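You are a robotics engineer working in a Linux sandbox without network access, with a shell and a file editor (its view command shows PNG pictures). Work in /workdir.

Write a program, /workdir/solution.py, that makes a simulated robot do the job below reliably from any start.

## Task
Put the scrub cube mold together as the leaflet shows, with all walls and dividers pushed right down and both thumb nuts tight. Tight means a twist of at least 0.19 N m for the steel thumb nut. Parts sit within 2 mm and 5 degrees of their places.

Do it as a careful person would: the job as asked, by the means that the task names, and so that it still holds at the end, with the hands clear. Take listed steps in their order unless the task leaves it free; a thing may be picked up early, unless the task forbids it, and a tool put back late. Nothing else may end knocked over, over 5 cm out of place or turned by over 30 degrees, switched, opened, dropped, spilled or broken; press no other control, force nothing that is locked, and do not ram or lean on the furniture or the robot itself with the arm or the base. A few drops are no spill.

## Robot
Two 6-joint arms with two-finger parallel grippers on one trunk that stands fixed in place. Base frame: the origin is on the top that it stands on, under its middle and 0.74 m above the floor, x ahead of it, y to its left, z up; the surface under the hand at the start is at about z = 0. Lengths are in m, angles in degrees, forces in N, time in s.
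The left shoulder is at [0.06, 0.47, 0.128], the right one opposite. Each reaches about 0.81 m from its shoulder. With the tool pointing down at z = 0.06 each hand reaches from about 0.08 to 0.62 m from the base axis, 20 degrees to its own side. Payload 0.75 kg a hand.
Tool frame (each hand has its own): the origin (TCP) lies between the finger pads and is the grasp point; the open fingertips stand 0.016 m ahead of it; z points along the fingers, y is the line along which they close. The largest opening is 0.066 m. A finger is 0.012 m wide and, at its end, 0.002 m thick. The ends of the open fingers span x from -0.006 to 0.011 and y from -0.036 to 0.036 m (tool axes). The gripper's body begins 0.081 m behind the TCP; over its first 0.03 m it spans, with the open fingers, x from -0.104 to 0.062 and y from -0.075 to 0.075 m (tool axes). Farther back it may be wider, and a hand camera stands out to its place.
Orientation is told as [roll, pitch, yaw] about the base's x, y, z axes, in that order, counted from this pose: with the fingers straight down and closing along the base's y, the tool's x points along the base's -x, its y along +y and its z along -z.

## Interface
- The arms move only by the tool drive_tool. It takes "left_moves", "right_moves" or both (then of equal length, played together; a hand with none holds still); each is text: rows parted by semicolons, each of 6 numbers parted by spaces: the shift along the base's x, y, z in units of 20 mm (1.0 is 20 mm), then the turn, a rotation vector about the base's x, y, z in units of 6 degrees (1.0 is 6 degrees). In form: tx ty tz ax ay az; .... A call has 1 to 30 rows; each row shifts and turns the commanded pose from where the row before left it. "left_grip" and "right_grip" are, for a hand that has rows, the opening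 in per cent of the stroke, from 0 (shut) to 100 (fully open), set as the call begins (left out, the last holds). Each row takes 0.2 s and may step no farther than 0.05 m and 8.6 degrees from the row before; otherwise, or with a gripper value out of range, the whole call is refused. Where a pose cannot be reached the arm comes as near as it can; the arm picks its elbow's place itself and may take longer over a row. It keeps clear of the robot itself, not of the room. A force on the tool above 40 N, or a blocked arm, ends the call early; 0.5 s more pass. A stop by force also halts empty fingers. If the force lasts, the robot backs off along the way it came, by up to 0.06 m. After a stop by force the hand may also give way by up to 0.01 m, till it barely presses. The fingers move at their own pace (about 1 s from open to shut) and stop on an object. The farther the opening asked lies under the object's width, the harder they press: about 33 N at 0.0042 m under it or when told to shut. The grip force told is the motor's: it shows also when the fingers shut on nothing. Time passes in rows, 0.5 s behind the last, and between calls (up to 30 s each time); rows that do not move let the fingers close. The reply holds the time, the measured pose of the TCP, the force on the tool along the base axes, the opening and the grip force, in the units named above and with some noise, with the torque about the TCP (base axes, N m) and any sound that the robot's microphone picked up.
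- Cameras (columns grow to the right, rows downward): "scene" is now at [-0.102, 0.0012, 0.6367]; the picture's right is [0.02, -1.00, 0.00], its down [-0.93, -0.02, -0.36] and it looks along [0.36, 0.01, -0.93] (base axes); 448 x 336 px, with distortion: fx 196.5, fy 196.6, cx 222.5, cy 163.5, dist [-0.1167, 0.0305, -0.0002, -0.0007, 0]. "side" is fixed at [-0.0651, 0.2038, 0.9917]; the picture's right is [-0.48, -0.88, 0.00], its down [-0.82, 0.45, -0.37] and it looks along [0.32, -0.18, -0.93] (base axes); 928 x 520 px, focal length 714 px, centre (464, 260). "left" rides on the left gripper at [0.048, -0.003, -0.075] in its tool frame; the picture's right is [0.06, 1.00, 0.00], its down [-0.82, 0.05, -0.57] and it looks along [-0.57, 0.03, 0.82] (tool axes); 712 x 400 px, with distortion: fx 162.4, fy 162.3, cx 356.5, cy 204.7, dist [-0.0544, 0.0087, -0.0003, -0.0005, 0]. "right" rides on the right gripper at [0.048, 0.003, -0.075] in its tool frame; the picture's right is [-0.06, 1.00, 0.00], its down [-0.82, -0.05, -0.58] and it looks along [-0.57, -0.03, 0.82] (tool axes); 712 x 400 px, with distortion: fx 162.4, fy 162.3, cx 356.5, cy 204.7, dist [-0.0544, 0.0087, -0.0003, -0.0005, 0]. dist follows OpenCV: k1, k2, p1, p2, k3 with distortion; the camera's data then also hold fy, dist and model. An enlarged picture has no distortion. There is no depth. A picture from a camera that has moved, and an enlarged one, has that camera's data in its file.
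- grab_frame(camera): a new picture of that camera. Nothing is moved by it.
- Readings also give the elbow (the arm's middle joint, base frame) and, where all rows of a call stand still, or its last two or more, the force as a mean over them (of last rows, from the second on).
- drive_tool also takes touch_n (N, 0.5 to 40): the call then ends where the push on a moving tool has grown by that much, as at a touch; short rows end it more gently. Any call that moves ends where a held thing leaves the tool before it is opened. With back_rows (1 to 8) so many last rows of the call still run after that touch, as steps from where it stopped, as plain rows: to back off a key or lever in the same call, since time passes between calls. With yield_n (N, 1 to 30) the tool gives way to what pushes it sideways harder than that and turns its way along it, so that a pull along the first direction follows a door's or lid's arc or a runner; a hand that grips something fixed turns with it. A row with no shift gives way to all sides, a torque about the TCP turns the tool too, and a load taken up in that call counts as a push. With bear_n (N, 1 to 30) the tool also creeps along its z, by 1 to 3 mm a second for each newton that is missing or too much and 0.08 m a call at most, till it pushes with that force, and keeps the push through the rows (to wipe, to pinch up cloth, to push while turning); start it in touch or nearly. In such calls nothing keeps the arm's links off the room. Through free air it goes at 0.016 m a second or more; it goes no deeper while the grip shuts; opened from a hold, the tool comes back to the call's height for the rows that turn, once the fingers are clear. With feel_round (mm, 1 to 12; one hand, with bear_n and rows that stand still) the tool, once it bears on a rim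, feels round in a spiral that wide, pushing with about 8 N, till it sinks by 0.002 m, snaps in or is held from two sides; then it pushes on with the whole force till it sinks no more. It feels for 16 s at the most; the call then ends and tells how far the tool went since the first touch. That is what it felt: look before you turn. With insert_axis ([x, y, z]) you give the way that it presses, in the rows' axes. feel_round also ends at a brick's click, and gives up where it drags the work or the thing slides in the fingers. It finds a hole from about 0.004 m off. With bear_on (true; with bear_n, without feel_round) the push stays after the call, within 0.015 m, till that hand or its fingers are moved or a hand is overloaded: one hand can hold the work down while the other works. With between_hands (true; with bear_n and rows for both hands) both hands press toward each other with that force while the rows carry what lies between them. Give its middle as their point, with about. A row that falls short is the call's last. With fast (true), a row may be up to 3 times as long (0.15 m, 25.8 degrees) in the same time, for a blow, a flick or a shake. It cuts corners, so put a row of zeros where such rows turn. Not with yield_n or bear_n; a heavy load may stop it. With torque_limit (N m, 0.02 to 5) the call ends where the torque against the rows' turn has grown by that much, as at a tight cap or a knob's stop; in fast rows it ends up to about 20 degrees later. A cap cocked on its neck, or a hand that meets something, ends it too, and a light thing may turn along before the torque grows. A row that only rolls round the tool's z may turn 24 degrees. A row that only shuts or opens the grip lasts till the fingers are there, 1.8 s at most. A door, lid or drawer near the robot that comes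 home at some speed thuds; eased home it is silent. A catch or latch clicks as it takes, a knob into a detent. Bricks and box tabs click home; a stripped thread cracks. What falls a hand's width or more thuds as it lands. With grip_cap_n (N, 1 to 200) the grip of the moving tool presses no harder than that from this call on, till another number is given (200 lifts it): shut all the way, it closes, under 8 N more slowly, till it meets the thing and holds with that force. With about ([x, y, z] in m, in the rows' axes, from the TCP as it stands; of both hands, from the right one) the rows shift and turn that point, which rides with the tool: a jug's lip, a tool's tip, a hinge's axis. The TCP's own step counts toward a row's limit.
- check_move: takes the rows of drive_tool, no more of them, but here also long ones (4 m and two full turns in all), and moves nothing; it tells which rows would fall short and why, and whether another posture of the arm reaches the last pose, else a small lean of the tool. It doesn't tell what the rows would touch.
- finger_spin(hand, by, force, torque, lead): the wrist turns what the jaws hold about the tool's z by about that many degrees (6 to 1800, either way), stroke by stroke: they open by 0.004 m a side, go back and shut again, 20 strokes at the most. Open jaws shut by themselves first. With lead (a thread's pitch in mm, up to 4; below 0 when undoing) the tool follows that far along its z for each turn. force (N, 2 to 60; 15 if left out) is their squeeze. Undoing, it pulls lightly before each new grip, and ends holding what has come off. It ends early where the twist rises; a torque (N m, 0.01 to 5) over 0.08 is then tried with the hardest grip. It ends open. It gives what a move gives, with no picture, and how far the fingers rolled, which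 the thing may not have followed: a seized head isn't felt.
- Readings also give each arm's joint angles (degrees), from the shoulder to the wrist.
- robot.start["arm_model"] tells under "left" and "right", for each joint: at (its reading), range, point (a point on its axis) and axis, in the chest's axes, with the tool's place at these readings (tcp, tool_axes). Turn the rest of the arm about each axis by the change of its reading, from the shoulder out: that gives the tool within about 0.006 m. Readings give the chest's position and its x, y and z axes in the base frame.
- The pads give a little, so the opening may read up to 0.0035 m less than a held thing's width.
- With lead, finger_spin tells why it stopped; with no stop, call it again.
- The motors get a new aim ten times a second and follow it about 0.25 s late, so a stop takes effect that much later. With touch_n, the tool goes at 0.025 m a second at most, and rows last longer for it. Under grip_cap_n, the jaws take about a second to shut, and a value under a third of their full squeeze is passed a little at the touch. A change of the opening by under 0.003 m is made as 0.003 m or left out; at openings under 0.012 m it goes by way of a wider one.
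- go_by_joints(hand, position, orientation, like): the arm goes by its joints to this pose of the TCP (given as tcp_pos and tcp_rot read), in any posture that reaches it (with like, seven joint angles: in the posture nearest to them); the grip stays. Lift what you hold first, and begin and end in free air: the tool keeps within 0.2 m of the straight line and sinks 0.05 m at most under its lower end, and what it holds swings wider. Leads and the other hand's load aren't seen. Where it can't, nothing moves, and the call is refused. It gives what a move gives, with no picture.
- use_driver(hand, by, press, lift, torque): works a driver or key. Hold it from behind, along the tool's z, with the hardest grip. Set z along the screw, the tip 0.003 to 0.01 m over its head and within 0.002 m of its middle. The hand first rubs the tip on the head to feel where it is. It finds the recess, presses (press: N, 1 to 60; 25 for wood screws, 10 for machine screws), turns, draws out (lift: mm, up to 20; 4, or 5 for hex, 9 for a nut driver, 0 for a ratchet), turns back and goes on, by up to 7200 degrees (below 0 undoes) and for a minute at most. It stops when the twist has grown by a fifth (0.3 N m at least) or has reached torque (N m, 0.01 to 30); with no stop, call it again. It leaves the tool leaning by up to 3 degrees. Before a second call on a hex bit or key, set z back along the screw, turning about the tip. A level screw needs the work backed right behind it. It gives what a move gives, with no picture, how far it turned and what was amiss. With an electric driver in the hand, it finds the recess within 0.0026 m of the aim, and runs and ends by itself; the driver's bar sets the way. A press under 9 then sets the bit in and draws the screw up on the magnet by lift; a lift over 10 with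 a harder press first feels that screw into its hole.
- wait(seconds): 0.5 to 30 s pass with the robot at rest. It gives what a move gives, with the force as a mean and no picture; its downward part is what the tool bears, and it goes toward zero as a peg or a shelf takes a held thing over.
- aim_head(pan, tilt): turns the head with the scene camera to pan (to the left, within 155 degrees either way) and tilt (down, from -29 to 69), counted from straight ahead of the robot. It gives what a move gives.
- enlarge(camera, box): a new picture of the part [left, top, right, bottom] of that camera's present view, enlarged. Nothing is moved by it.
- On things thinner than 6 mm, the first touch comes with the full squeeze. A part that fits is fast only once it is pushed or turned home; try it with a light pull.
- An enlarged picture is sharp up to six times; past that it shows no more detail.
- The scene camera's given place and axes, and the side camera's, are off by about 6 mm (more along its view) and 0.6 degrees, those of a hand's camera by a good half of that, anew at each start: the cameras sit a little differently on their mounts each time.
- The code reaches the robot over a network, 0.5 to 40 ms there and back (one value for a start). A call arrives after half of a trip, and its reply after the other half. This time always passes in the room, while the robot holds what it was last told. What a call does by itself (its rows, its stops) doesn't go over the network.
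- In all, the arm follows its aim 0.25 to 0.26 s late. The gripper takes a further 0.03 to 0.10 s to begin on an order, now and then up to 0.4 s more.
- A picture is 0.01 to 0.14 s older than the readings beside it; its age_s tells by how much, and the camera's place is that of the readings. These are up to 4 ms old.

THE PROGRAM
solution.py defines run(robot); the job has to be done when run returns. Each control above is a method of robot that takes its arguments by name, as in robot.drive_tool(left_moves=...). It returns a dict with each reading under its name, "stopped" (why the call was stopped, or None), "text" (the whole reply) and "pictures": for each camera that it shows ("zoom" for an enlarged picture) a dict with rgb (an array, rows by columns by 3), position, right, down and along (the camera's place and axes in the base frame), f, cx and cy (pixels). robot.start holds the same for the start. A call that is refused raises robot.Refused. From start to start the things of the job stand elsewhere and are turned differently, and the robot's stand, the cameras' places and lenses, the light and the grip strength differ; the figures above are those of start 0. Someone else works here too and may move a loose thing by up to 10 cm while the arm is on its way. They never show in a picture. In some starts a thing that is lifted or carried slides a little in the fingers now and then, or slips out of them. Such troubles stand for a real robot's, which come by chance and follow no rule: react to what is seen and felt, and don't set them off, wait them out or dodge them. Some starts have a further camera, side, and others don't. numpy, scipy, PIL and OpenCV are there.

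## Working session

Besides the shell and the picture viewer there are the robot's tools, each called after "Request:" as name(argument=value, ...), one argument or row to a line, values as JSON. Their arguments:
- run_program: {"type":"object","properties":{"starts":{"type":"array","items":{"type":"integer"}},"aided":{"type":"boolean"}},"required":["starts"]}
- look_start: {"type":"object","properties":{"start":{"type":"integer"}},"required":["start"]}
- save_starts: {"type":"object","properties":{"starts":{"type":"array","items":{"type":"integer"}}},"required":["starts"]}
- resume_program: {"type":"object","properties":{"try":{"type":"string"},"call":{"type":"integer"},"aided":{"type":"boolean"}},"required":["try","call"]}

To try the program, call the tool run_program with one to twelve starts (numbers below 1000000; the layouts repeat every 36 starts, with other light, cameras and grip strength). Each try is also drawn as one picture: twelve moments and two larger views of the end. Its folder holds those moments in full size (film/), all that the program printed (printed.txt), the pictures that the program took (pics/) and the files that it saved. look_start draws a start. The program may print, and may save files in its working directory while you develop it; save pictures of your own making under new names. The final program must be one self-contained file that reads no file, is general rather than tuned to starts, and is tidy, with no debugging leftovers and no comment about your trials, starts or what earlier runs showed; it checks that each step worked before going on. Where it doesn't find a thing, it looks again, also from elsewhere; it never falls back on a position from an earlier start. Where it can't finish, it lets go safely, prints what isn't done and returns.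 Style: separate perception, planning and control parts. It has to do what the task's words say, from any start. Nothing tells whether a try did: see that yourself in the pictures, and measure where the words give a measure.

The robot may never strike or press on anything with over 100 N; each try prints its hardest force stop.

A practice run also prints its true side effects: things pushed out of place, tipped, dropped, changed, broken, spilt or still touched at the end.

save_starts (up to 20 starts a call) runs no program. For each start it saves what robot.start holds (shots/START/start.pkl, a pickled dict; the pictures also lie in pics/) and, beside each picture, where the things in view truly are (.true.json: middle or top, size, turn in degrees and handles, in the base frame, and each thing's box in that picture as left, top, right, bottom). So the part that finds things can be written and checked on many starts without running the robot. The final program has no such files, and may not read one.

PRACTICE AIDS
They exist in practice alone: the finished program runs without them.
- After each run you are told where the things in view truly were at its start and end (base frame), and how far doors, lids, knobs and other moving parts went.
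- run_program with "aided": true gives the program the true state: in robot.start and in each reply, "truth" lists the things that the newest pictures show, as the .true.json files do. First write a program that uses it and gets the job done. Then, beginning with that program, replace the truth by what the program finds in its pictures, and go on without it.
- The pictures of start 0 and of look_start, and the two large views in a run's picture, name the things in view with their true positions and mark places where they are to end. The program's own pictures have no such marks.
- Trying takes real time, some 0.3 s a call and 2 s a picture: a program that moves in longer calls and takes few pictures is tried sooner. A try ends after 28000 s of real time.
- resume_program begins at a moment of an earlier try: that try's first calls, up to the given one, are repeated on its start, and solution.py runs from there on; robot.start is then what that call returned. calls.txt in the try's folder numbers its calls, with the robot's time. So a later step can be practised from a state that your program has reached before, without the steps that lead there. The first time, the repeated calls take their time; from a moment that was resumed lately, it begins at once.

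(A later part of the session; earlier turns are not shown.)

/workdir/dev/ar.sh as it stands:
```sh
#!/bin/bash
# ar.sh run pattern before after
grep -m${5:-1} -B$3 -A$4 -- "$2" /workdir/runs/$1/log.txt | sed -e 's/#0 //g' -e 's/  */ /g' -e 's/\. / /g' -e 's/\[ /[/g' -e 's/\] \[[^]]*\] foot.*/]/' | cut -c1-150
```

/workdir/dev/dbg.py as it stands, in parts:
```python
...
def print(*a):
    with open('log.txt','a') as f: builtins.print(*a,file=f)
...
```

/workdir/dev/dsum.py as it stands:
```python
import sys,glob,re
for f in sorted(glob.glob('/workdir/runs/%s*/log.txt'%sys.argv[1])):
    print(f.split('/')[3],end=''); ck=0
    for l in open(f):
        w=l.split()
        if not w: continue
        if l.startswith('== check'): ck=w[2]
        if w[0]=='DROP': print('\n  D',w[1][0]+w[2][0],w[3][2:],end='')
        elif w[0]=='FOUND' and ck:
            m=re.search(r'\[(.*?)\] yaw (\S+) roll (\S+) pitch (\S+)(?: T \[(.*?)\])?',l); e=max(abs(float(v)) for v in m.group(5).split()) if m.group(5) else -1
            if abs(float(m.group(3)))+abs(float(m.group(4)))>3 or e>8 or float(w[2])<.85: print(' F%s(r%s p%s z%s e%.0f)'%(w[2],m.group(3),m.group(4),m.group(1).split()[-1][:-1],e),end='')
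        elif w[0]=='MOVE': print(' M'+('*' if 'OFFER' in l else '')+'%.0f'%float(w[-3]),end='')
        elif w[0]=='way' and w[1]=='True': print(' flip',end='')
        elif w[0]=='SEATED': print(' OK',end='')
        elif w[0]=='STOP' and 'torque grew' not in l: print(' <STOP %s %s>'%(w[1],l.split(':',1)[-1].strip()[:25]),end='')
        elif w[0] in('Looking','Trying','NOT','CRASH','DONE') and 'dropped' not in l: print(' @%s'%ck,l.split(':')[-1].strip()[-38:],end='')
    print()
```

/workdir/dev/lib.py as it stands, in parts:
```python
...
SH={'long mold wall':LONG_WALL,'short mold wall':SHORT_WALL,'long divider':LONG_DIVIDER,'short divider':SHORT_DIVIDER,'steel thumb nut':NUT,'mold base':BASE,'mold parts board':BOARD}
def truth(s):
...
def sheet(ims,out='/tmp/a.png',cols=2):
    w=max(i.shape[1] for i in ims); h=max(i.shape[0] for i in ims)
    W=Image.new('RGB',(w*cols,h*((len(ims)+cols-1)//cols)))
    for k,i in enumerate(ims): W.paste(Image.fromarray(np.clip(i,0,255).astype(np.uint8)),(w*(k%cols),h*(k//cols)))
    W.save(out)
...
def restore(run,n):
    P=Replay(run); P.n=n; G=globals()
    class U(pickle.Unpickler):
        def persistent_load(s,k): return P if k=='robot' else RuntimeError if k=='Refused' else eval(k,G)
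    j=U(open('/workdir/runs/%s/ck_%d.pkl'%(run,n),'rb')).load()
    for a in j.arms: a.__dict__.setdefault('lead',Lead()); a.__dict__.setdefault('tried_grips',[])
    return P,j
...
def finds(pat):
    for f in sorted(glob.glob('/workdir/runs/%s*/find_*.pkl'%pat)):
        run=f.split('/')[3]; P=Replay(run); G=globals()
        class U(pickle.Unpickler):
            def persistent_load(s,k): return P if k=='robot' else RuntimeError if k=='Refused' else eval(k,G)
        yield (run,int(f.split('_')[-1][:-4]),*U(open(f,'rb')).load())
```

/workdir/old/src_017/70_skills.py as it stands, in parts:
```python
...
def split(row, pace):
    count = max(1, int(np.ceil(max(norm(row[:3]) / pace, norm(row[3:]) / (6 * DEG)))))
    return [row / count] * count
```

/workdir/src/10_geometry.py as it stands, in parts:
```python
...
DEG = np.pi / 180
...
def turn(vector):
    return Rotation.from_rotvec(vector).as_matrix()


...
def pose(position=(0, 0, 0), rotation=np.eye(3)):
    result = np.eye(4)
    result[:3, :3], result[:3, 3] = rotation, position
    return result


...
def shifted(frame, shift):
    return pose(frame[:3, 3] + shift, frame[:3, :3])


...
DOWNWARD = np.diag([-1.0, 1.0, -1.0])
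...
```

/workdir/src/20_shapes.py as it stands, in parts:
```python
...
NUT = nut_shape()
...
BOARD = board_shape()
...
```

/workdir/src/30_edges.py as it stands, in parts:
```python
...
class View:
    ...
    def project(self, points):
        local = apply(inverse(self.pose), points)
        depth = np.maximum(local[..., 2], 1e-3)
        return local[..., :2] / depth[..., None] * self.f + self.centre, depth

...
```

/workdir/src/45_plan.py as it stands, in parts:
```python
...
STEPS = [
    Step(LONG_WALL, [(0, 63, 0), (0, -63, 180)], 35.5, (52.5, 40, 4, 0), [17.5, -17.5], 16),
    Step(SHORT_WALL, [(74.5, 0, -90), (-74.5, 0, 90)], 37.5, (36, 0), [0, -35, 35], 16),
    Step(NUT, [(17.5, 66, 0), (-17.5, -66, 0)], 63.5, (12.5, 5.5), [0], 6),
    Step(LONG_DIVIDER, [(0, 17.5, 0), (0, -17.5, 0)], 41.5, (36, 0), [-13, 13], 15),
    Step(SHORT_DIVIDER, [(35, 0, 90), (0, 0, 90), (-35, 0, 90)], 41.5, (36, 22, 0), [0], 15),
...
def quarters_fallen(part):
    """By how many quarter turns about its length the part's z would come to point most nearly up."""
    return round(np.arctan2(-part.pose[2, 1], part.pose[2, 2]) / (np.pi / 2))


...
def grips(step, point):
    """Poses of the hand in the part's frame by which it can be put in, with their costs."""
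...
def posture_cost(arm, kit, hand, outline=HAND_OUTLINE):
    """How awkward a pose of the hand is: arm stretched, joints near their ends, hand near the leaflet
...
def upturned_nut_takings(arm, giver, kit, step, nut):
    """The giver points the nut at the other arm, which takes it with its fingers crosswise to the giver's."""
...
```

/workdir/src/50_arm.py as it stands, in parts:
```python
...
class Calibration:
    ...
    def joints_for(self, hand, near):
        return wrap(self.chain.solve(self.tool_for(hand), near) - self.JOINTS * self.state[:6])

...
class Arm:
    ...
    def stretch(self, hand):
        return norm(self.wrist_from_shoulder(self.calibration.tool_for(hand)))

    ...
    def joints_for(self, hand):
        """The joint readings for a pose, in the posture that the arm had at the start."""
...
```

```bash
cd /workdir; python3 dev/dsum.py 035 | cut -c1-420
```

```text
035_start50 M0 OK M0 @108 the long wall is not where it was. M0 OK M0 OK M0 OK M0
  D tn 0.01 F0.98(r1 p4 z17 e4) F0.84(r-180 p-0 z17 e3) M0 <STOP 335 the held thing left the t> @323 ommanded pose is now the measured one. F0.84(r-180 p-0 z17 e3) F0.84(r180 p0 z17 e5) @358 no thumb nut is in sight and in reach. F0.85(r-180 p-0 z17 e3) F0.84(r180 p0 z17 e5) @376 no thumb nut is in sight and in reach. F0.85(r-180 p-0 z17 e3) F0.84(r180 p0 z17 e5) @394 no thumb nut is in sight and in reach. @394 NOT D
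  D ld 0.32 F0.92(r1 p3 z45 e2) M1
  D ld 0.55 F0.90(r92 p-18 z54 e3) F0.93(r-49 p17 z45 e2) M*2
  D ld 0.65 F0.95(r-89 p18 z55 e3) F0.90(r-60 p8 z33 e2) M*2 OK M*0 <STOP 720 the held thing left the t> @718 ommanded pose is now the measured one. F1.00(r-81 p5 z29 e2) M*1 @751 ng divider is not seen in the fingers. <STOP 755 the held thing left the t> F0.99(r-81 p5 z29 e1) M*2 OK M2
  D sd 0.95 F0.87(r4 p0 z34 e3) M2
  D sd 0.69 F0.74(r90 p-0 z67 e2) F0.73(r18 p61 z31 e36) M*1 @1088 the short divider is not where it was. F0.89(r-80 p5 z74 e4) M*1
  D sd 0.61 @1260 NOT DONE the mold is not to be seen @1260 DONE t=816
035_start51 M0 OK M0 OK M0 OK M0 OK M0
  D tn 0.85 F0.97(r0 p-0 z17 e9) F0.84(r0 p0 z32 e10) M0
  D tn 0.44 F0.98(r0 p-0 z17 e9) F0.75(r-170 p2 z35 e10) M0 <STOP 369 the held thing left the t> @359 ommanded pose is now the measured one. F0.72(r-170 p2 z35 e10) F0.98(r0 p-0 z17 e10) M0 OK @493 no thumb nut is in sight and in reach. F0.80(r-170 p2 z35 e9) @509 no thumb nut is in sight and in reach. F0.78(r-170 p2 z35 e9) @527 no thumb nut is in sight and in reach. F0.77(r-170 p2 z35 e9) @545 no thumb nut is in si
  D ld 0.28 F0.92(r-37 p7 z37 e10) F0.79(r-4 p-0 z31 e9) M10 @597 ers did not close on the long divider. F0.90(r-31 p-0 z29 e10) F0.81(r-3 p-0 z31 e9) M6
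  D ld 0.85 F0.97(r57 p-0 z23 e9) F0.90(r0 p-17 z71 e10) M0 <STOP 695 the held thing left the t> @685 ommanded pose is now the measured one. F0.97(r57 p-0 z23 e9) F0.90(r90 p-15 z50 e10) M*5 @762 ng divider is not seen in the fingers. @762 ng divider is not seen in the fingers. @762 ng divider is not seen in the fingers. F0.89(r-97 p-4 z20 e10) M*2 OK @1115 long divider is in sight and in reach. F0.96(r-88 p-7 z22 e1
  D sd 0.29 F0.82(r5 p-0 z31 e9) F0.82(r-5 p-0 z31 e9) M4
  D sd 0.01 F0.81(r6 p-0 z31 e9) F0.81(r-2 p0 z31 e9) M4
  D sd 0.60 F0.82(r-2 p0 z31 e9) F0.94(r94 p31 z40 e10) M*1 OK M8 <STOP 1821 the force on the tool pas> @1781 ommanded pose is now the measured one. F0.99(r0 p4 z58 e10) F0.73(r-139 p2 z64 e23) M-495 OK M*3 flip M7 @1886 and does not get to the short divider. F0.85(r-138 p0 z58 e22) M*7 @1917 rs did not close on the short divider. F0.83(r-138 p1 z58 e23) M*10 flip M8 @1947 and does not get to the short divider. F0.78
035_start55 M0 OK M0 OK M0 OK M2 OK M0
  D tn 0.97 M0
  D tn 0.75 M0
  D tn 1.00 F0.74(r180 p0 z17 e2) M0 OK @493 no thumb nut is in sight and in reach. F0.76(r180 p0 z17 e2) @515 no thumb nut is in sight and in reach. F0.76(r180 p0 z17 e2) @533 no thumb nut is in sight and in reach. F0.76(r180 p0 z17 e2) @551 no thumb nut is in sight and in reach. @551 NOT DONE too many troubles M1
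  D ld 0.34 M1
  D ld 0.06 F0.89(r-4 p-6 z40 e3) F0.92(r13 p1 z34 e3) M1
  D ld 0.56 F1.00(r-89 p0 z11 e2) F0.90(r-4 p-6 z39 e3) M1 OK M*3 OK M1
  D sd 0.91 F0.80(r-4 p-0 z31 e3) M-500 OK M5
  D sd 0.92 F0.83(r-5 p0 z28 e3) M6
  D sd 0.90 F0.86(r-91 p4 z79 e3) M*7 @1258 the short divider does not go in. @1365 the short divider does not go in. @1470 the short divider does not go in. <STOP 1567 the force on the tool pas> <STOP 1571 the force on the tool pas> <STOP 1575 the force on the tool pas> @1580 NOT DONE the mold is not to be seen @1580 DONE t=1276
035_start56 M0 OK M0 OK M0 OK M0 OK M0
  D tn 0.99 F0.74(r178 p1 z57 e61) F0.98(r0 p-0 z17 e12) M0
  D tn 0.07 F1.00(r0 p0 z17 e12) M1
  D tn 0.24 F0.77(r177 p3 z57 e38) F0.98(r0 p0 z73 e12) M0 OK @547 no thumb nut is in sight and in reach. @599 no thumb nut is in sight and in reach. @646 no thumb nut is in sight and in reach. @693 no thumb nut is in sight and in reach. @693 NOT DONE too many troubles M1
  D ld 0.44 F0.93(r2 p-0 z31 e12) F1.00(r90 p0 z11 e11) M1
  D ld 0.26 F0.90(r91 p-7 z23 e11) F0.89(r90 p-0 z11 e11) M*0
  D ld 0.85 F0.91(r-8 p-14 z69 e12) F1.00(r88 p-0 z11 e12) M0 OK M*5 @926 ers did not close on the long divider. F1.00(r90 p-0 z12 e11) M*14 @965 hand does not get to the long divider. <STOP 979 the force on the tool pas> F1.00(r-90 p0 z11 e11) M*14 <STOP 1012 the force on the tool pas> @1002 ommanded pose is now the measured one. F1.00(r-89 p0 z12 e11) M*16 @1036 hand does not get to the long divider. @1049 NOT DONE
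  D sd 0.15 F0.88(r-3 p0 z32 e11) F0.87(r5 p0 z32 e11) M2
  D sd 0.92 F0.90(r-2 p-0 z32 e10) F0.98(r90 p-0 z23 e12) M*1
  D sd 0.69 F0.90(r2 p-0 z32 e11) M2 @1507 the short divider does not go in. @1614 the short divider does not go in. @1719 the short divider does not go in. F0.91(r4 p0 z31 e10) F0.94(r98 p-25 z57 e12) M*3 @1981 the short divider does not go in. @2114 the short divider does not go in. @2219 the short divider does not go in. <STOP 2329 the force on the tool pas> <STOP 2333 the force on the tool pas> <STOP 2337 the for
035_start57 M0 OK M0 OK M0 OK M0 OK M0
  D tn 0.01 F0.99(r0 p-0 z17 e10) F0.99(r0 p-0 z17 e10) M0 <STOP 313 the held thing left the t> @301 ommanded pose is now the measured one. F0.99(r-0 p-0 z17 e10) M0
  D tn 0.85 F0.85(r0 p-1 z31 e9) M0 @490 the thumb nut is not seen on its stud. F0.96(r-1 p2 z67 e9) M-500 @571 the thumb nut does not run down. F0.97(r0 p0 z66 e9) M-500 @760 the thumb nut does not run down. F0.96(r1 p-2 z67 e9) M-500 @951 the thumb nut does not run down. @1064 NOT DONE too many troubles M1
  D ld 0.81 F0.93(r89 p-17 z52 e10) F0.91(r-0 p-0 z31 e10) M*2
  D ld 0.25 F0.92(r-0 p-0 z31 e10) F0.94(r89 p31 z48 e9) M*0
  D ld 0.87 F0.92(r1 p-1 z31 e10) F0.98(r93 p15 z49 e9) M*2 <STOP 1271 the held thing left the t> OK M1 OK M2
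  D sd 0.81 F0.86(r-1 p0 z32 e8) F0.80(r0 p-0 z34 e6) M2
  D sd 0.33 F0.87(r0 p1 z32 e9) M2
  D sd 0.93 F0.77(r-84 p28 z38 e12) M*1 @1823 and does not get to the short divider. F0.76(r-80 p28 z41 e10) M*1 @1960 and does not get to the short divider. F0.76(r81 p-28 z39 e11) M*4 @2097 and does not get to the short divider. F0.77(r80 p-28 z41 e10) M*3 @2234 rs did not close on the short divider. @2248 NOT DONE too many troubles @2248 DONE t=1820
035_start60 M0 OK M0 <STOP 118 the held thing left the t> @108 ommanded pose is now the measured one. M0 OK M0 OK M0 OK M0 @293 the thumb nut is not where it was. M0
  D tn 0.00 M0
  D tn 0.18 F0.84(r180 p0 z17 e8) M0
  D tn 0.17 F0.83(r180 p0 z17 e8) F1.00(r0 p-0 z17 e8) M0 OK @527 no thumb nut is in sight and in reach. F0.84(r180 p0 z17 e8) @543 no thumb nut is in sight and in reach. F0.84(r180 p0 z17 e7) @555 no thumb nut is in sight and in reach. F0.85(r180 p0 z17 e8) @567 no thumb nut is in sight and in reach. @567 NOT DONE too many troubles M5
  D ld 0.39 F0.99(r-78 p23 z45 e8) F0.82(r-2 p-0 z38 e7) M*0
  D ld 0.58 F0.96(r89 p-16 z52 e8) F0.89(r-4 p0 z31 e8) M*10
  D ld 0.87 F0.88(r95 p-15 z51 e8) F0.88(r-4 p0 z31 e8) M*5 OK M6 OK M2
  D sd 0.87 F0.84(r-2 p0 z38 e7) M4
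  D sd 0.85 M4
  D sd 0.61 F0.92(r-96 p-30 z41 e9) M*1 @1365 the mold is not where it was. @1365 the mold is not where it was. @1365 the mold is not where it was. F0.93(r0 p36 z58 e8) M8 OK @1593 hort divider is in sight and in reach. @1659 hort divider is in sight and in reach. F0.79(r91 p-0 z77 e6) @1721 hort divider is in sight and in reach. F0.89(r90 p1 z78 e3) @1786 hort divider is in sight and in reach. @1786 NOT DONE too man
```

```bash
cd /workdir; cat > dev/slips.py <<'E'
import glob,sys
tot=0;lifts={}
for f in sorted(glob.glob('/workdir/runs/*/log.txt')):
    run=f.split('/')[3]; n=0; mv=''; t=''
    L=open(f).read().split('\n')
    if not any(l.startswith('CAL') for l in L): continue
    tot+=1
    for i,l in enumerate(L):
        if l.startswith('MOVE'): n+=1; mv=' '.join(l.split()[1:4])+('*' if 'OFFER' in l else ''); lifts[mv[:9]]=lifts.get(mv[:9],0)+1
        if l.startswith('== check'): t=' '.join(l.split()[2:])
        if 'STOP' in l and 'left the tool' in l: print(run,n,mv,t,'c'+l.split()[1],l.split('left the tool')[1][:70])
print(tot,lifts)
E
python3 dev/slips.py; grep -l "left the tool" runs/*/printed.txt
```

```text
024_start59 5 short wall right* 212 handover t=161 c213 ; the commanded pose is now the measured one
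031_start53 1 long wall left 69 long wall t=52 c79 ; the commanded pose is now the measured one
033_start49 5 long wall left 239 lower t=209 c251 ; the commanded pose is now the measured one
035_start50 7 thumb nut left 323 thumb nut t=237 c335 ; the commanded pose is now the measured one
035_start50 12 long divider left* 718 handover t=532 c720 ; the commanded pose is now the measured one
035_start50 13 long divider left* 754 clear t=558 c755 ; the commanded pose is now the measured one
035_start51 7 thumb nut left 359 thumb nut t=260 c369 ; the commanded pose is now the measured one
035_start51 12 long divider left 685 long divider t=528 c695 ; the commanded pose is now the measured one
035_start57 6 thumb nut left 301 thumb nut t=221 c313 ; the commanded pose is now the measured one
035_start57 15 long divider right* 1251 handover t=1338 c1271 ; the commanded pose is now the measured one
035_start60 2 long wall left 108 long wall t=82 c118 ; the commanded pose is now the measured one
37 {'long wall': 110, 'short wal': 105, 'thumb nut': 68, 'long divi': 69, 'short div': 93}
runs/032_start108/printed.txt
```

```bash
cd /workdir; for x in 50:335 51:369 57:313 60:118 51:695; do s=${x%:*}; c=${x#*:}; echo "== $s"; awk -v c=$c '$1>=c-5 && $1<=c+1' runs/035_start$s/calls.txt | cut -c1-170; done
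```

```text
== 50
330 248.7 s enlarge
331 249.8 s drive_tool
332 251.0 s drive_tool
333 252.3 s drive_tool
334 252.3 s enlarge
335 253.2 s drive_tool
336 253.9 s go_by_joints
== 51
364 273.1 s enlarge
365 274.5 s drive_tool
366 274.6 s enlarge
367 275.8 s drive_tool
368 276.9 s drive_tool
369 278.8 s drive_tool
370 279.5 s go_by_joints
== 57
308 235.7 s enlarge
309 236.4 s drive_tool
310 236.4 s enlarge
311 237.7 s drive_tool
312 238.8 s drive_tool
313 241.0 s drive_tool
314 241.7 s go_by_joints
== 60
113 86.9 s enlarge
114 88.4 s drive_tool
115 88.4 s enlarge
116 89.5 s drive_tool
117 90.7 s drive_tool
118 92.6 s drive_tool
119 93.3 s go_by_joints
== 51
690 542.9 s enlarge
691 544.2 s drive_tool
692 544.3 s enlarge
693 545.5 s drive_tool
694 546.6 s drive_tool
695 548.3 s drive_tool
696 549.1 s go_by_joints
```

```bash
cd /workdir; dev/ar.sh 035_start57 "not seen on its stud" 34 12; dev/ar.sh 035_start50 "long wall is not where" 8 3;  dev/ar.sh 035_start60 "nut is not where" 6 4
```

```text
 #62 part [0.15 0.04 0.26 | -0.32 -0.06 -0.00] 0.80 0.80 52
 STOP 313 drive_tool stopped in row 4 (left hand): the held thing left the tool; the commanded pose is now the measured one
Looking afresh: stopped in row 4 (left hand): the held thing left the tool; the commanded pose is now the measured one.
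== checkpoint 314 clear t=242
== checkpoint 318 afresh t=250
SURVEY thumb nut 2 c323..384 rest 0.99 0.95 0.93 0.89 0.84
 FOUND #65 0.99 [385 123 17.] yaw -0 roll -0 pitch -0 T [-3.3 -10 -0.1]
 TRUE [([0.403, 0.04, 0.022], -90.0, 90), ([0.382, 0.113, 0.017], 1.0, 0)]
== checkpoint 384 thumb nut t=268
MOVE thumb nut left [194 101.] from [385 123 17.] yaw -0 roll -0 pitch -0 cost 0.1 lean 0
 way False 0.93 0.51
DROP thumb nut u=0.85 [195 102 120.]
Looking afresh: dropped.
== checkpoint 397 clear t=290
== checkpoint 401 afresh t=298
SURVEY thumb nut 2 c408..466 rest 0.80 0.72 0.64 0.49 0.47
 FOUND #72 0.85 [236 105 31.] yaw -0 roll 0 pitch -1 T [-2.8 -8.8 6.1]
 TRUE [([0.403, 0.04, 0.022], -90.0, 90), ([0.233, 0.096, 0.037], -169.0, 180)]
== checkpoint 466 thumb nut t=317
MOVE thumb nut left [194 101.] from [236 105 31.] yaw -0 roll 0 pitch -1 cost 0.1 lean 0
 way False 0.91 0.85
 #75 part [-0.11 -0.15 0.62 | 0.05 0.04 -0.00] 0.69 0.69 49
 #76 part [0.04 -0.04 0.04 | -0.10 0.02 0.00] 0.71 0.71 44
 carr [0.71 -3.02 33.20 | 0.21 0.17 -0.15] c481 F4,-12,0.9 #77 0.84 v1 0.96 T [-2.8 -9.9 7.1]
 hold [-0.23 0.08 -0.12 | 0.01 -0.27 -0.01] w 0.0245 stretch 0.439 [70 12 99 -1 72 -108.]
== checkpoint 482 lower t=337
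 lowe 0 [-0.09 0.18 20.92 | -0.08 -0.13 -0.17] c483 F1,-3,3.2 #79 0.82 v1 #78 0.95 T [-3 -9.3 6.3]
 lowe 0 [0.23 -0.30 9.14 | 0.20 -0.12 0.08] c486 F0,-2,3.8 #80 0.83 v1 0.97 T [-2.5 -9.7 6.8]
 #81 hold [0.60 -0.07 -0.29 | 0.02 0.09 0.01] 0.79 0.80 0.80 0.80 0.75 0.78 0.71 0.70 35
 lowe 0 [0.22 -1.11 5.25 | -0.15 0.02 0.21] c490 F-0,-2,13.0 #81 0.80 v1 0.96 T [-2.8 -9.8 6.9]
 lowered t=342
== checkpoint 490 tighten t=342
 nut_ [0.65 -0.83 5.10 | -0.03 -0.17 0.03] c493 F2,-3,-1.2 #81 0.80 v1 0.96 T [-3.8 -8.8 -5.1]
 #82 part FAILED [0.00 0.00 0.00 | 0.00 0.00 0.00] 0.46 0.46 50
Looking afresh: the thumb nut is not seen on its stud.
== checkpoint 493 clear t=346
== checkpoint 497 afresh t=355
SURVEY thumb nut 2 c504..562 rest 0.96 0.95 0.95 0.94 0.84
 FOUND #85 0.96 [194 101 67.] yaw 1 roll -1 pitch 2 T [-3.1 -9.3 6 ]
 TRUE [([0.403, 0.04, 0.022], -90.0, 90), ([0.191, 0.092, 0.073], -167.0, 180)]
== checkpoint 562 thumb nut t=374
MOVE thumb nut left [194 101.] from [194 101 67.] yaw 1 roll -1 pitch 2 cost -499.9 lean 0
 way False 0.99 0.74
 hold [-0.46 0.00 0.26 | -0.00 0.02 40.63] w 0.0248 stretch 0.427 [70 13 102 -2 67 118.]
== checkpoint 570 lower t=390
 lowe 0 [-0.45 1.07 -6.08 | -0.16 -1.19 -40.28] c571 F-0,-3,6.8 #89 0.80 v1 0.96 T [-3.8 -9.8 6.3]
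 lowered t=390
 lowe 0 [0.04 0.92 0.83 | 0.37 0.17 -0.05] c100 F0,-3,5.1 0.98 v1 0.98 T [-3.3 -0.3 -0.5]
 lowered t=77
 insp [-0.99 0.51 0.24 | 0.06 0.13 -0.08] c106 F-5,12,-2.8 0.98 v1 0.98 T [-4.1 -0.2 0.3]
 SEATED #19 0.96 v3 [-0.23 0.36 -0.22 | -0.41 0.09 -0.02] [-0.07 -0.37] T [-4.1 -1 0.8]
== checkpoint 108 long wall t=82
MOVE long wall left [325 75.] from [326 308 29.] yaw -90 roll -0 pitch -0 cost 0.1 lean 0
 way False 0.95 0.57 0.61 0.85
 #21 part FAILED [0.00 0.00 0.00 | 0.00 0.00 0.00] 0.16 0.18 105
Looking afresh: the long wall is not where it was.
== checkpoint 113 clear t=87
== checkpoint 117 afresh t=92
SURVEY long wall 1 c122..137 rest 0.90 0.90 0.90 0.90 0.81
 SEATED #56 0.98 v3 [-0.54 -0.07 -0.02 | 0.02 0.01 -0.06] [-0 -0.03] T [-3.8 -8.7 0.1]
== checkpoint 293 thumb nut t=230
MOVE thumb nut left [245 151.] from [434 167 22.] yaw -0 roll -2 pitch 3 cost 0.1 lean 0
 way False 0.99 0.49
 #57 part [4.80 1.60 -3.66 | -1.59 0.12 -0.08] 0.97 50
 #58 part FAILED [0.00 0.00 0.00 | 0.00 0.00 0.00] 0.03 0.03 50
Looking afresh: the thumb nut is not where it was.
== checkpoint 298 clear t=234
== checkpoint 303 afresh t=241
SURVEY thumb nut 2 c308..321 rest 0.99 0.29 0.27 0.27 0.26
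 FOUND #61 0.99 [438 225 17.] yaw 0 roll -0 pitch -0 T [-4.1 -8 -0.1]
```

```bash
cd /workdir; cat > /tmp/t7.py <<'E'
__name__='x'
exec(open('/workdir/dev/t_find.py').read())
ims=[];seen=set()
for run,n,s,kit,shape,count,hints,views,ov,T in finds('035'):
    if shape is not NUT: continue
    b=[t for t in T if t['name']=='mold parts board']
    off=(kit.board.centre-b[0]['centre'])*[1,1,0] if b else 0
    for t in T:
        if SH.get(t['name']) is NUT and (t['tilt'] not in (0,180) or t['centre'][2]>.02) and (run,tuple(t['centre'])) not in seen:
            seen.add((run,tuple(t['centre']))); print(run,n,t['centre'],t['yaw'],t['tilt'],len(views),off)
            for v in ([ov,*views]+[ov]*2)[:3]:
                c=(v.project(np.array(t['centre'])+off)[0]*4).astype(int)+400
                im=cv2.resize(v.image,None,fx=4,fy=4,interpolation=cv2.INTER_CUBIC)
                ims.append(np.pad(im,((400,400),(400,400),(0,0)))[c[1]-110:c[1]+110,c[0]-110:c[0]+110])
sheet(ims,cols=6)
P,j=restore('035_start50',358)
for a in j.arms: print(np.degrees(a.chain.limits).T, np.degrees(a.chain.zero), a.chain.points)
E
python3 /tmp/t7.py
```

```text
bash: 10693 Killed                     python3 /tmp/t7.py
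```

View /tmp/a.png

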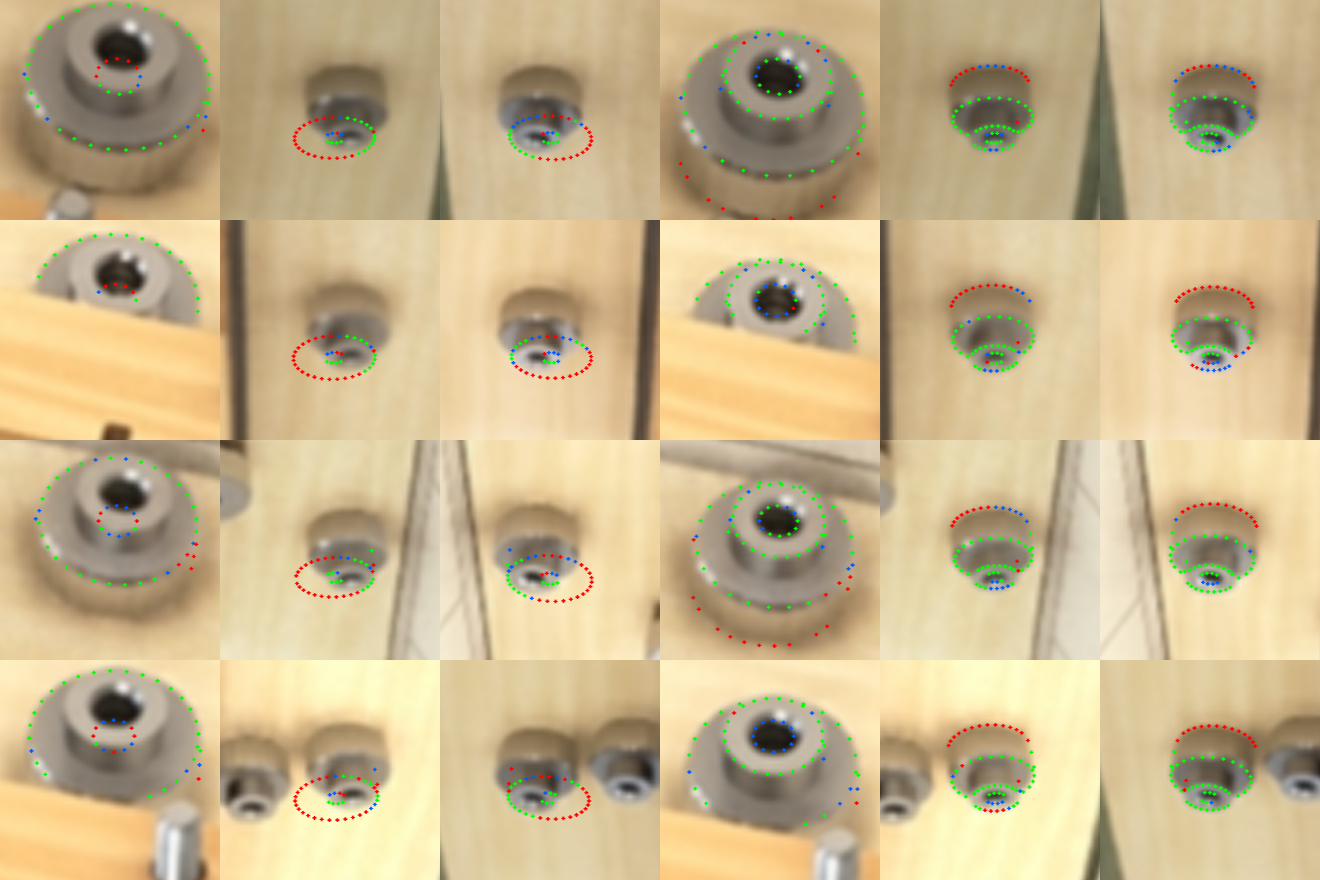

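```bash
cd /workdir; cat >> dev/lib.py <<'E'
def crop(v,p,half=28,k=4,im=None):
    c=v.project(np.array(p))[0]
    return cv2.warpAffine(v.image if im is None else im,np.array([[k,0,k*(half-c[0])],[0,k,k*(half-c[1])]]),(2*half*k,2*half*k),flags=cv2.INTER_CUBIC)
E
python3 - <<'E'
s=open('/tmp/t7.py').read()
i=s.index('                c=(v.pro'); k=s.index('sheet(')
open('/tmp/t7.py','w').write(s[:i]+"                ims.append(crop(v,t['centre']+off))\n"+s[k:])
E
python3 /tmp/t7.py; free -m
```

```text
035_start51 305 [0.289, 0.145, 0.037] -37.0 180 2 0
               total        used        free      shared  buff/cache   available
Mem:            3984         342        3376          13         490        3642
Swap:              0           0           0Traceback (most recent call last):
  File "/tmp/t7.py", line 12, in <module>
    ims.append(crop(v,t['centre']+off))
                      ~~~~~~~~~~~^~~~
TypeError: can only concatenate list (not "int") to list
```

View /tmp/a.png

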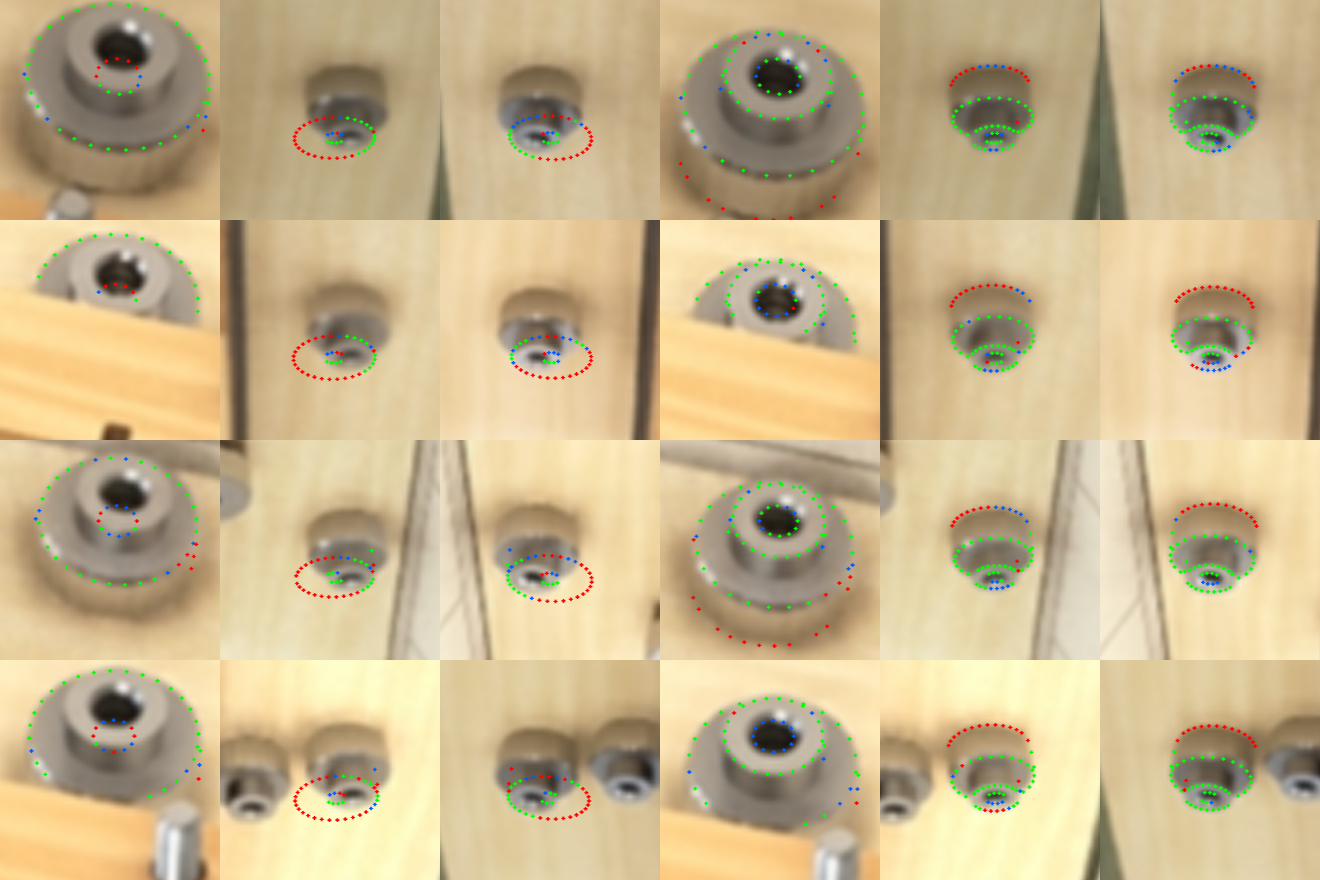

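```bash
cd /workdir; cat >> dev/lib.py <<'E'
def frame_offset(run,kit):
    b=[b for b in truth(int(run.split('start')[1])) if b.shape is BOARD][0]
    return (kit.board.centre-b.centre)*[1,1,0]
E
sed -i -e "/b=\[t for/d" -e "s/^    off=.*/    off=frame_offset(run,kit)/" /tmp/t7.py; python3 /tmp/t7.py
```

```text
035_start51 305 [0.289, 0.145, 0.037] -37.0 180 2 [-0.01  0.01  0.  ]
035_start51 340 [0.27, 0.146, 0.037] -21.0 180 2 [-0.01  0.01  0.  ]
035_start51 502 [0.241, 0.143, 0.073] 138.0 0 2 [-0.01  0.01  0.  ]
035_start51 502 [0.27, 0.147, 0.037] -21.0 180 2 [-0.01  0.01  0.  ]
035_start55 339 [0.245, 0.112, 0.037] -31.0 0 2 [-0. -0.  0.]
035_start55 502 [0.191, 0.093, 0.073] -82.0 0 2 [-0. -0.  0.]
035_start56 301 [0.143, 0.245, 0.013] -104.0 90 2 [-0.    0.01  0.  ]
035_start56 427 [0.323, 0.108, 0.073] 6.0 0 2 [-0.    0.01  0.  ]
035_start56 556 [0.19, 0.093, 0.073] -5.0 0 2 [-0.    0.01  0.  ]
035_start57 323 [0.403, 0.04, 0.022] -90.0 90 2 [0.   0.01 0.  ]
035_start57 408 [0.233, 0.096, 0.037] -169.0 180 2 [0.   0.01 0.  ]
035_start57 504 [0.191, 0.092, 0.073] -167.0 180 2 [0.   0.01 0.  ]
035_start57 693 [0.191, 0.094, 0.073] -66.0 180 2 [0.   0.01 0.  ]
035_start57 884 [0.403, 0.041, 0.022] -90.0 90 2 [0.   0.01 0.  ]
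035_start60 536 [0.241, 0.143, 0.073] 28.0 0 2 [0.   0.01 0.  ]
[[-175. -104.    2. -175. -105. -175.]
 [ 175.   70.  178.  175.  126.  175.]] [49.48  0.55 82.18 -0.03 98.07 49.23] [[0.06 0.47 0.08]
 [0.06 0.47 0.13]
 [0.1  0.42 0.43]
 [0.23 0.27 0.45]
 [0.29 0.2  0.47]
 [0.29 0.2  0.36]]
[[-175. -104.    2. -175. -105. -175.]
 [ 175.   70.  178.  175.  126.  175.]] [ 60.92  21.64  50.46   0.04 108.81  60.72] [[ 0.06 -0.47  0.08]
 [ 0.06 -0.47  0.13]
 [ 0.14 -0.33  0.38]
 [ 0.23 -0.16  0.45]
 [ 0.28 -0.08  0.48]
 [ 0.28 -0.08  0.37]]
```

View /tmp/a.png

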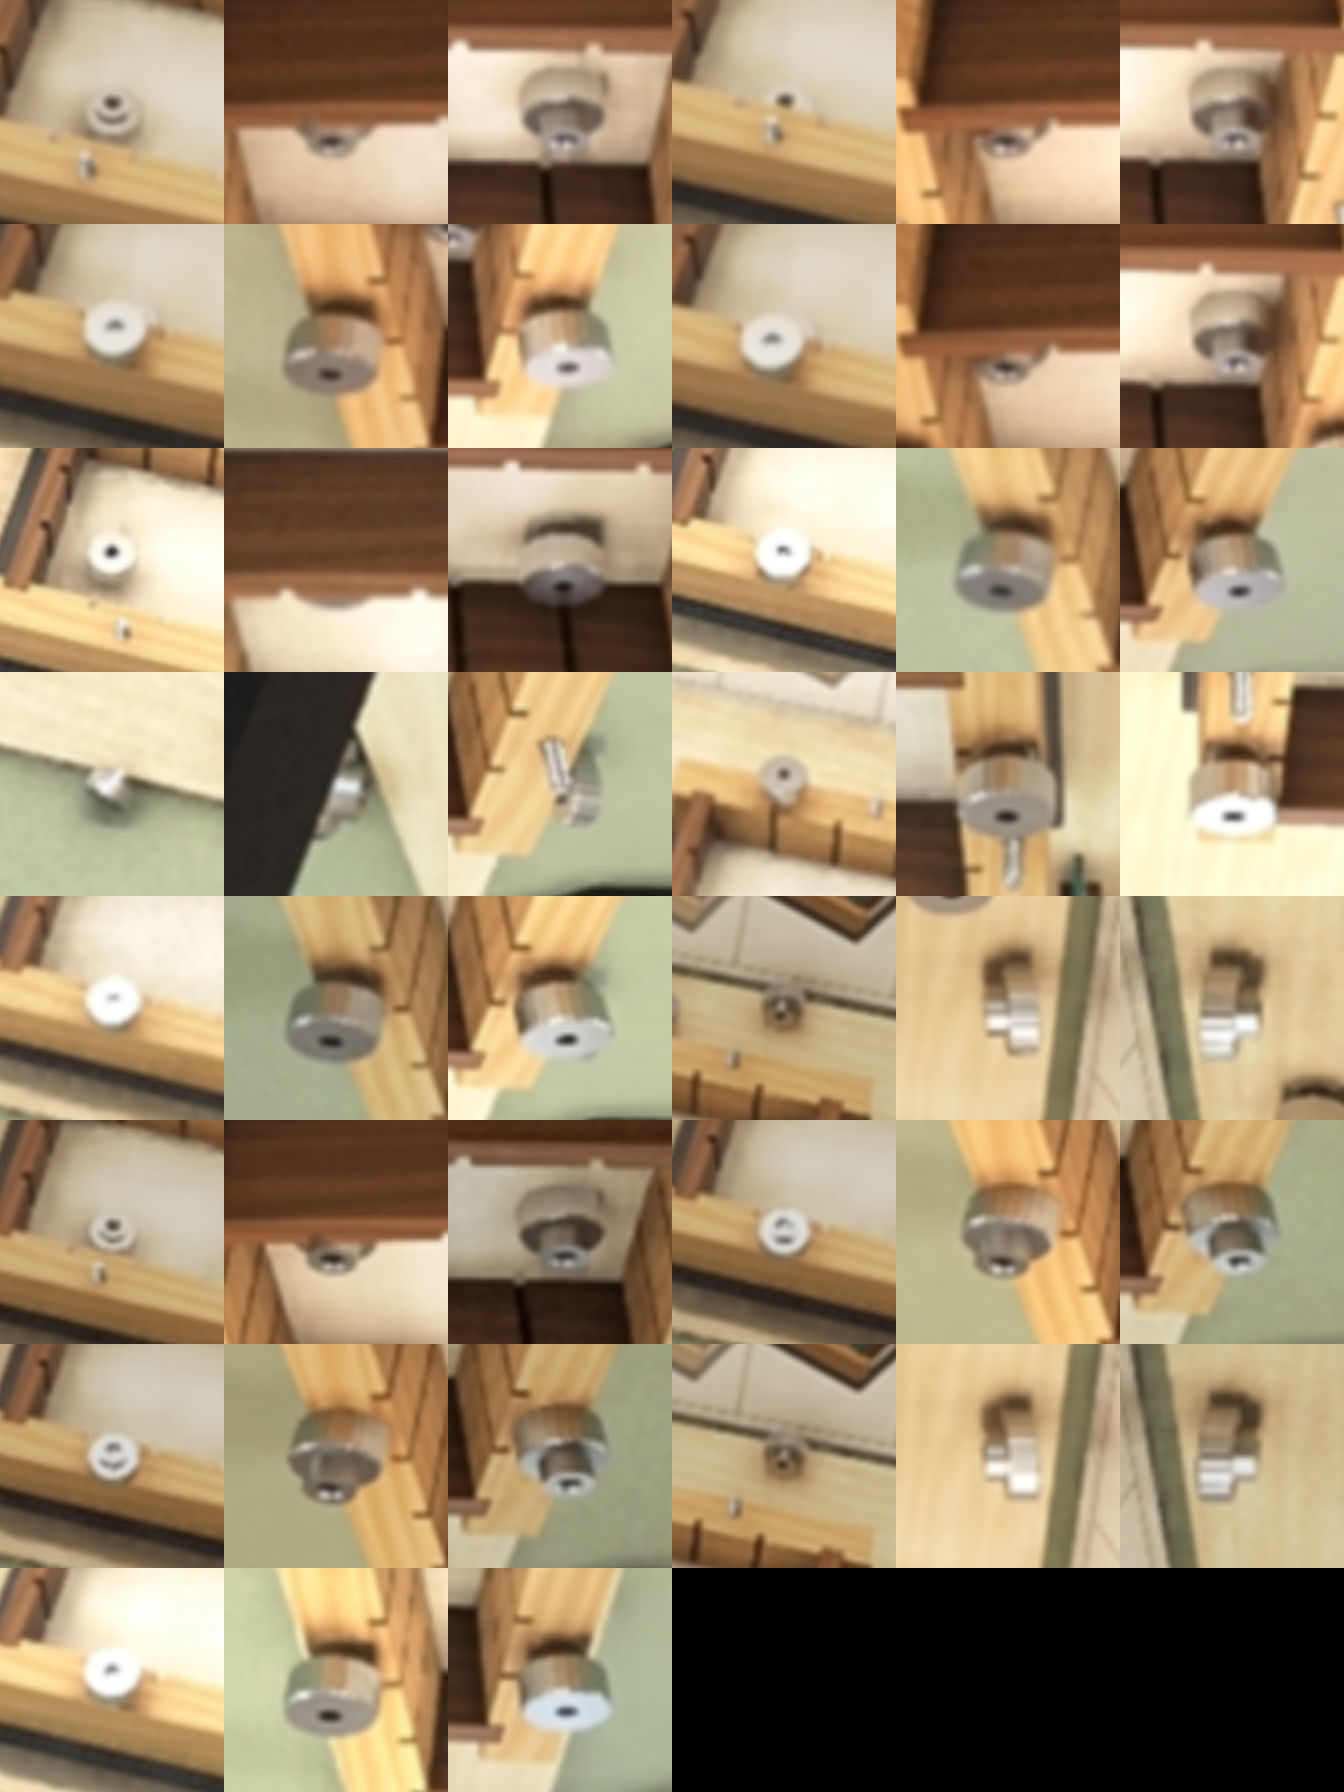

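```bash
cd /workdir; cat > /tmp/t8.py <<'E'
exec(open('/workdir/dev/lib.py').read())
P,j=restore('035_start50',358); kit=j.kit
for x,z,az in ((.26,.19,0),(.26,.26,0),(.34,.19,0),(.34,.26,0),(.40,.26,0),(.36,.33,0)):
  for a in j.arms[:1]:
    out=[]
    for roll in (0,90,180,270):
        h=pose((x,0,z),turn(Z*az*DEG)@turn(-X*a.sign*np.pi/2)@DOWNWARD@turn(Z*roll*DEG))
        q=a.joints_for(h); out.append('%d: %.1f %s cam z%+.2f'%(roll,posture_cost(a,kit,h),np.degrees(q).round().astype(int),h[2,0]))
    print(x,z,a.side,'stretch %.2f'%a.stretch(h),' | '.join(out))
nut=[p for p in kit.loose if p.shape is NUT][0]; print(nut.pose,quarters_fallen(nut))
for a,o in (j.arms,j.arms[::-1]):
    print([(c,of.cost) for g,c,of in upturned_nut_takings(a,o,kit,STEPS[2],nut)])
    print([min(posture_cost(a,kit,shifted(kit.base.pose@pl@g,Z*.03)) for g,_ in grips(STEPS[2],STEPS[2].grip_points[0])) for pl in STEPS[2].places])
E
python3 /tmp/t8.py
```

```text
0.26 0.19 left stretch 0.34 0: 0.1 [ 55  13 123 136  55 -63] cam z+0.00 | 90: 0.2 [  55   13  123  136   55 -153] cam z-1.00 | 180: 0.1 [ 55  13 123 136  55 117] cam z-0.00 | 270: 0.1 [ 55  13 123 136  55  27] cam z+1.00
0.26 0.26 left stretch 0.36 0: 0.0 [ 55   4 119 128  46 -50] cam z+0.00 | 90: 0.1 [  55    4  119  128   46 -140] cam z-1.00 | 180: 0.0 [ 55   4 119 128  46 130] cam z-0.00 | 270: 0.0 [ 55   4 119 128  46  40] cam z+1.00
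0.34 0.19 left stretch 0.39 0: 0.0 [ 45  20 111 124  57 -53] cam z+0.00 | 90: 0.1 [  45   20  111  124   57 -143] cam z-1.00 | 180: 0.0 [ 45  20 111 124  57 127] cam z-0.00 | 270: 0.0 [ 45  20 111 124  57  37] cam z+1.00
0.34 0.26 left stretch 0.41 0: 0.0 [ 45  12 107 116  51 -40] cam z+0.00 | 90: 0.1 [  45   12  107  117   51 -130] cam z-1.00 | 180: 0.1 [ 45  12 107 116  51 140] cam z-0.00 | 270: 0.0 [ 45  13 107 116  51  50] cam z+1.00
0.4 0.26 left stretch 0.45 0: 2.3 [ 39  20  96 110  54 -33] cam z+0.00 | 90: 0.0 [  39   20   96  110   54 -123] cam z-1.00 | 180: 0.1 [ 39  20  96 110  54 147] cam z-0.00 | 270: 0.0 [ 39  20  96 110  54  57] cam z+1.00
0.36 0.33 left stretch 0.45 0: 0.0 [ 43  10  96 105  48 -23] cam z+0.00 | 90: 0.0 [  43   10   96  105   48 -113] cam z-1.00 | 180: 0.3 [ 43  10  96 105  48 157] cam z-0.00 | 270: 0.0 [ 43  10  96 105  48  67] cam z+1.00
[[ 1.    0.   -0.    0.42]
 [ 0.   -1.   -0.    0.09]
 [-0.    0.   -1.    0.02]
 [ 0.    0.    0.    1.  ]] -2
[(np.float64(inf), np.float64(inf)), (np.float64(inf), np.float64(inf))]
[np.float64(0.03279652250845767), np.float64(0.05415554629471242)]
[(np.float64(6.492279379106698), np.float64(6.443832675389076)), (np.float64(6.58788669287017), np.float64(6.443832675389076))]
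[inf, inf]
```

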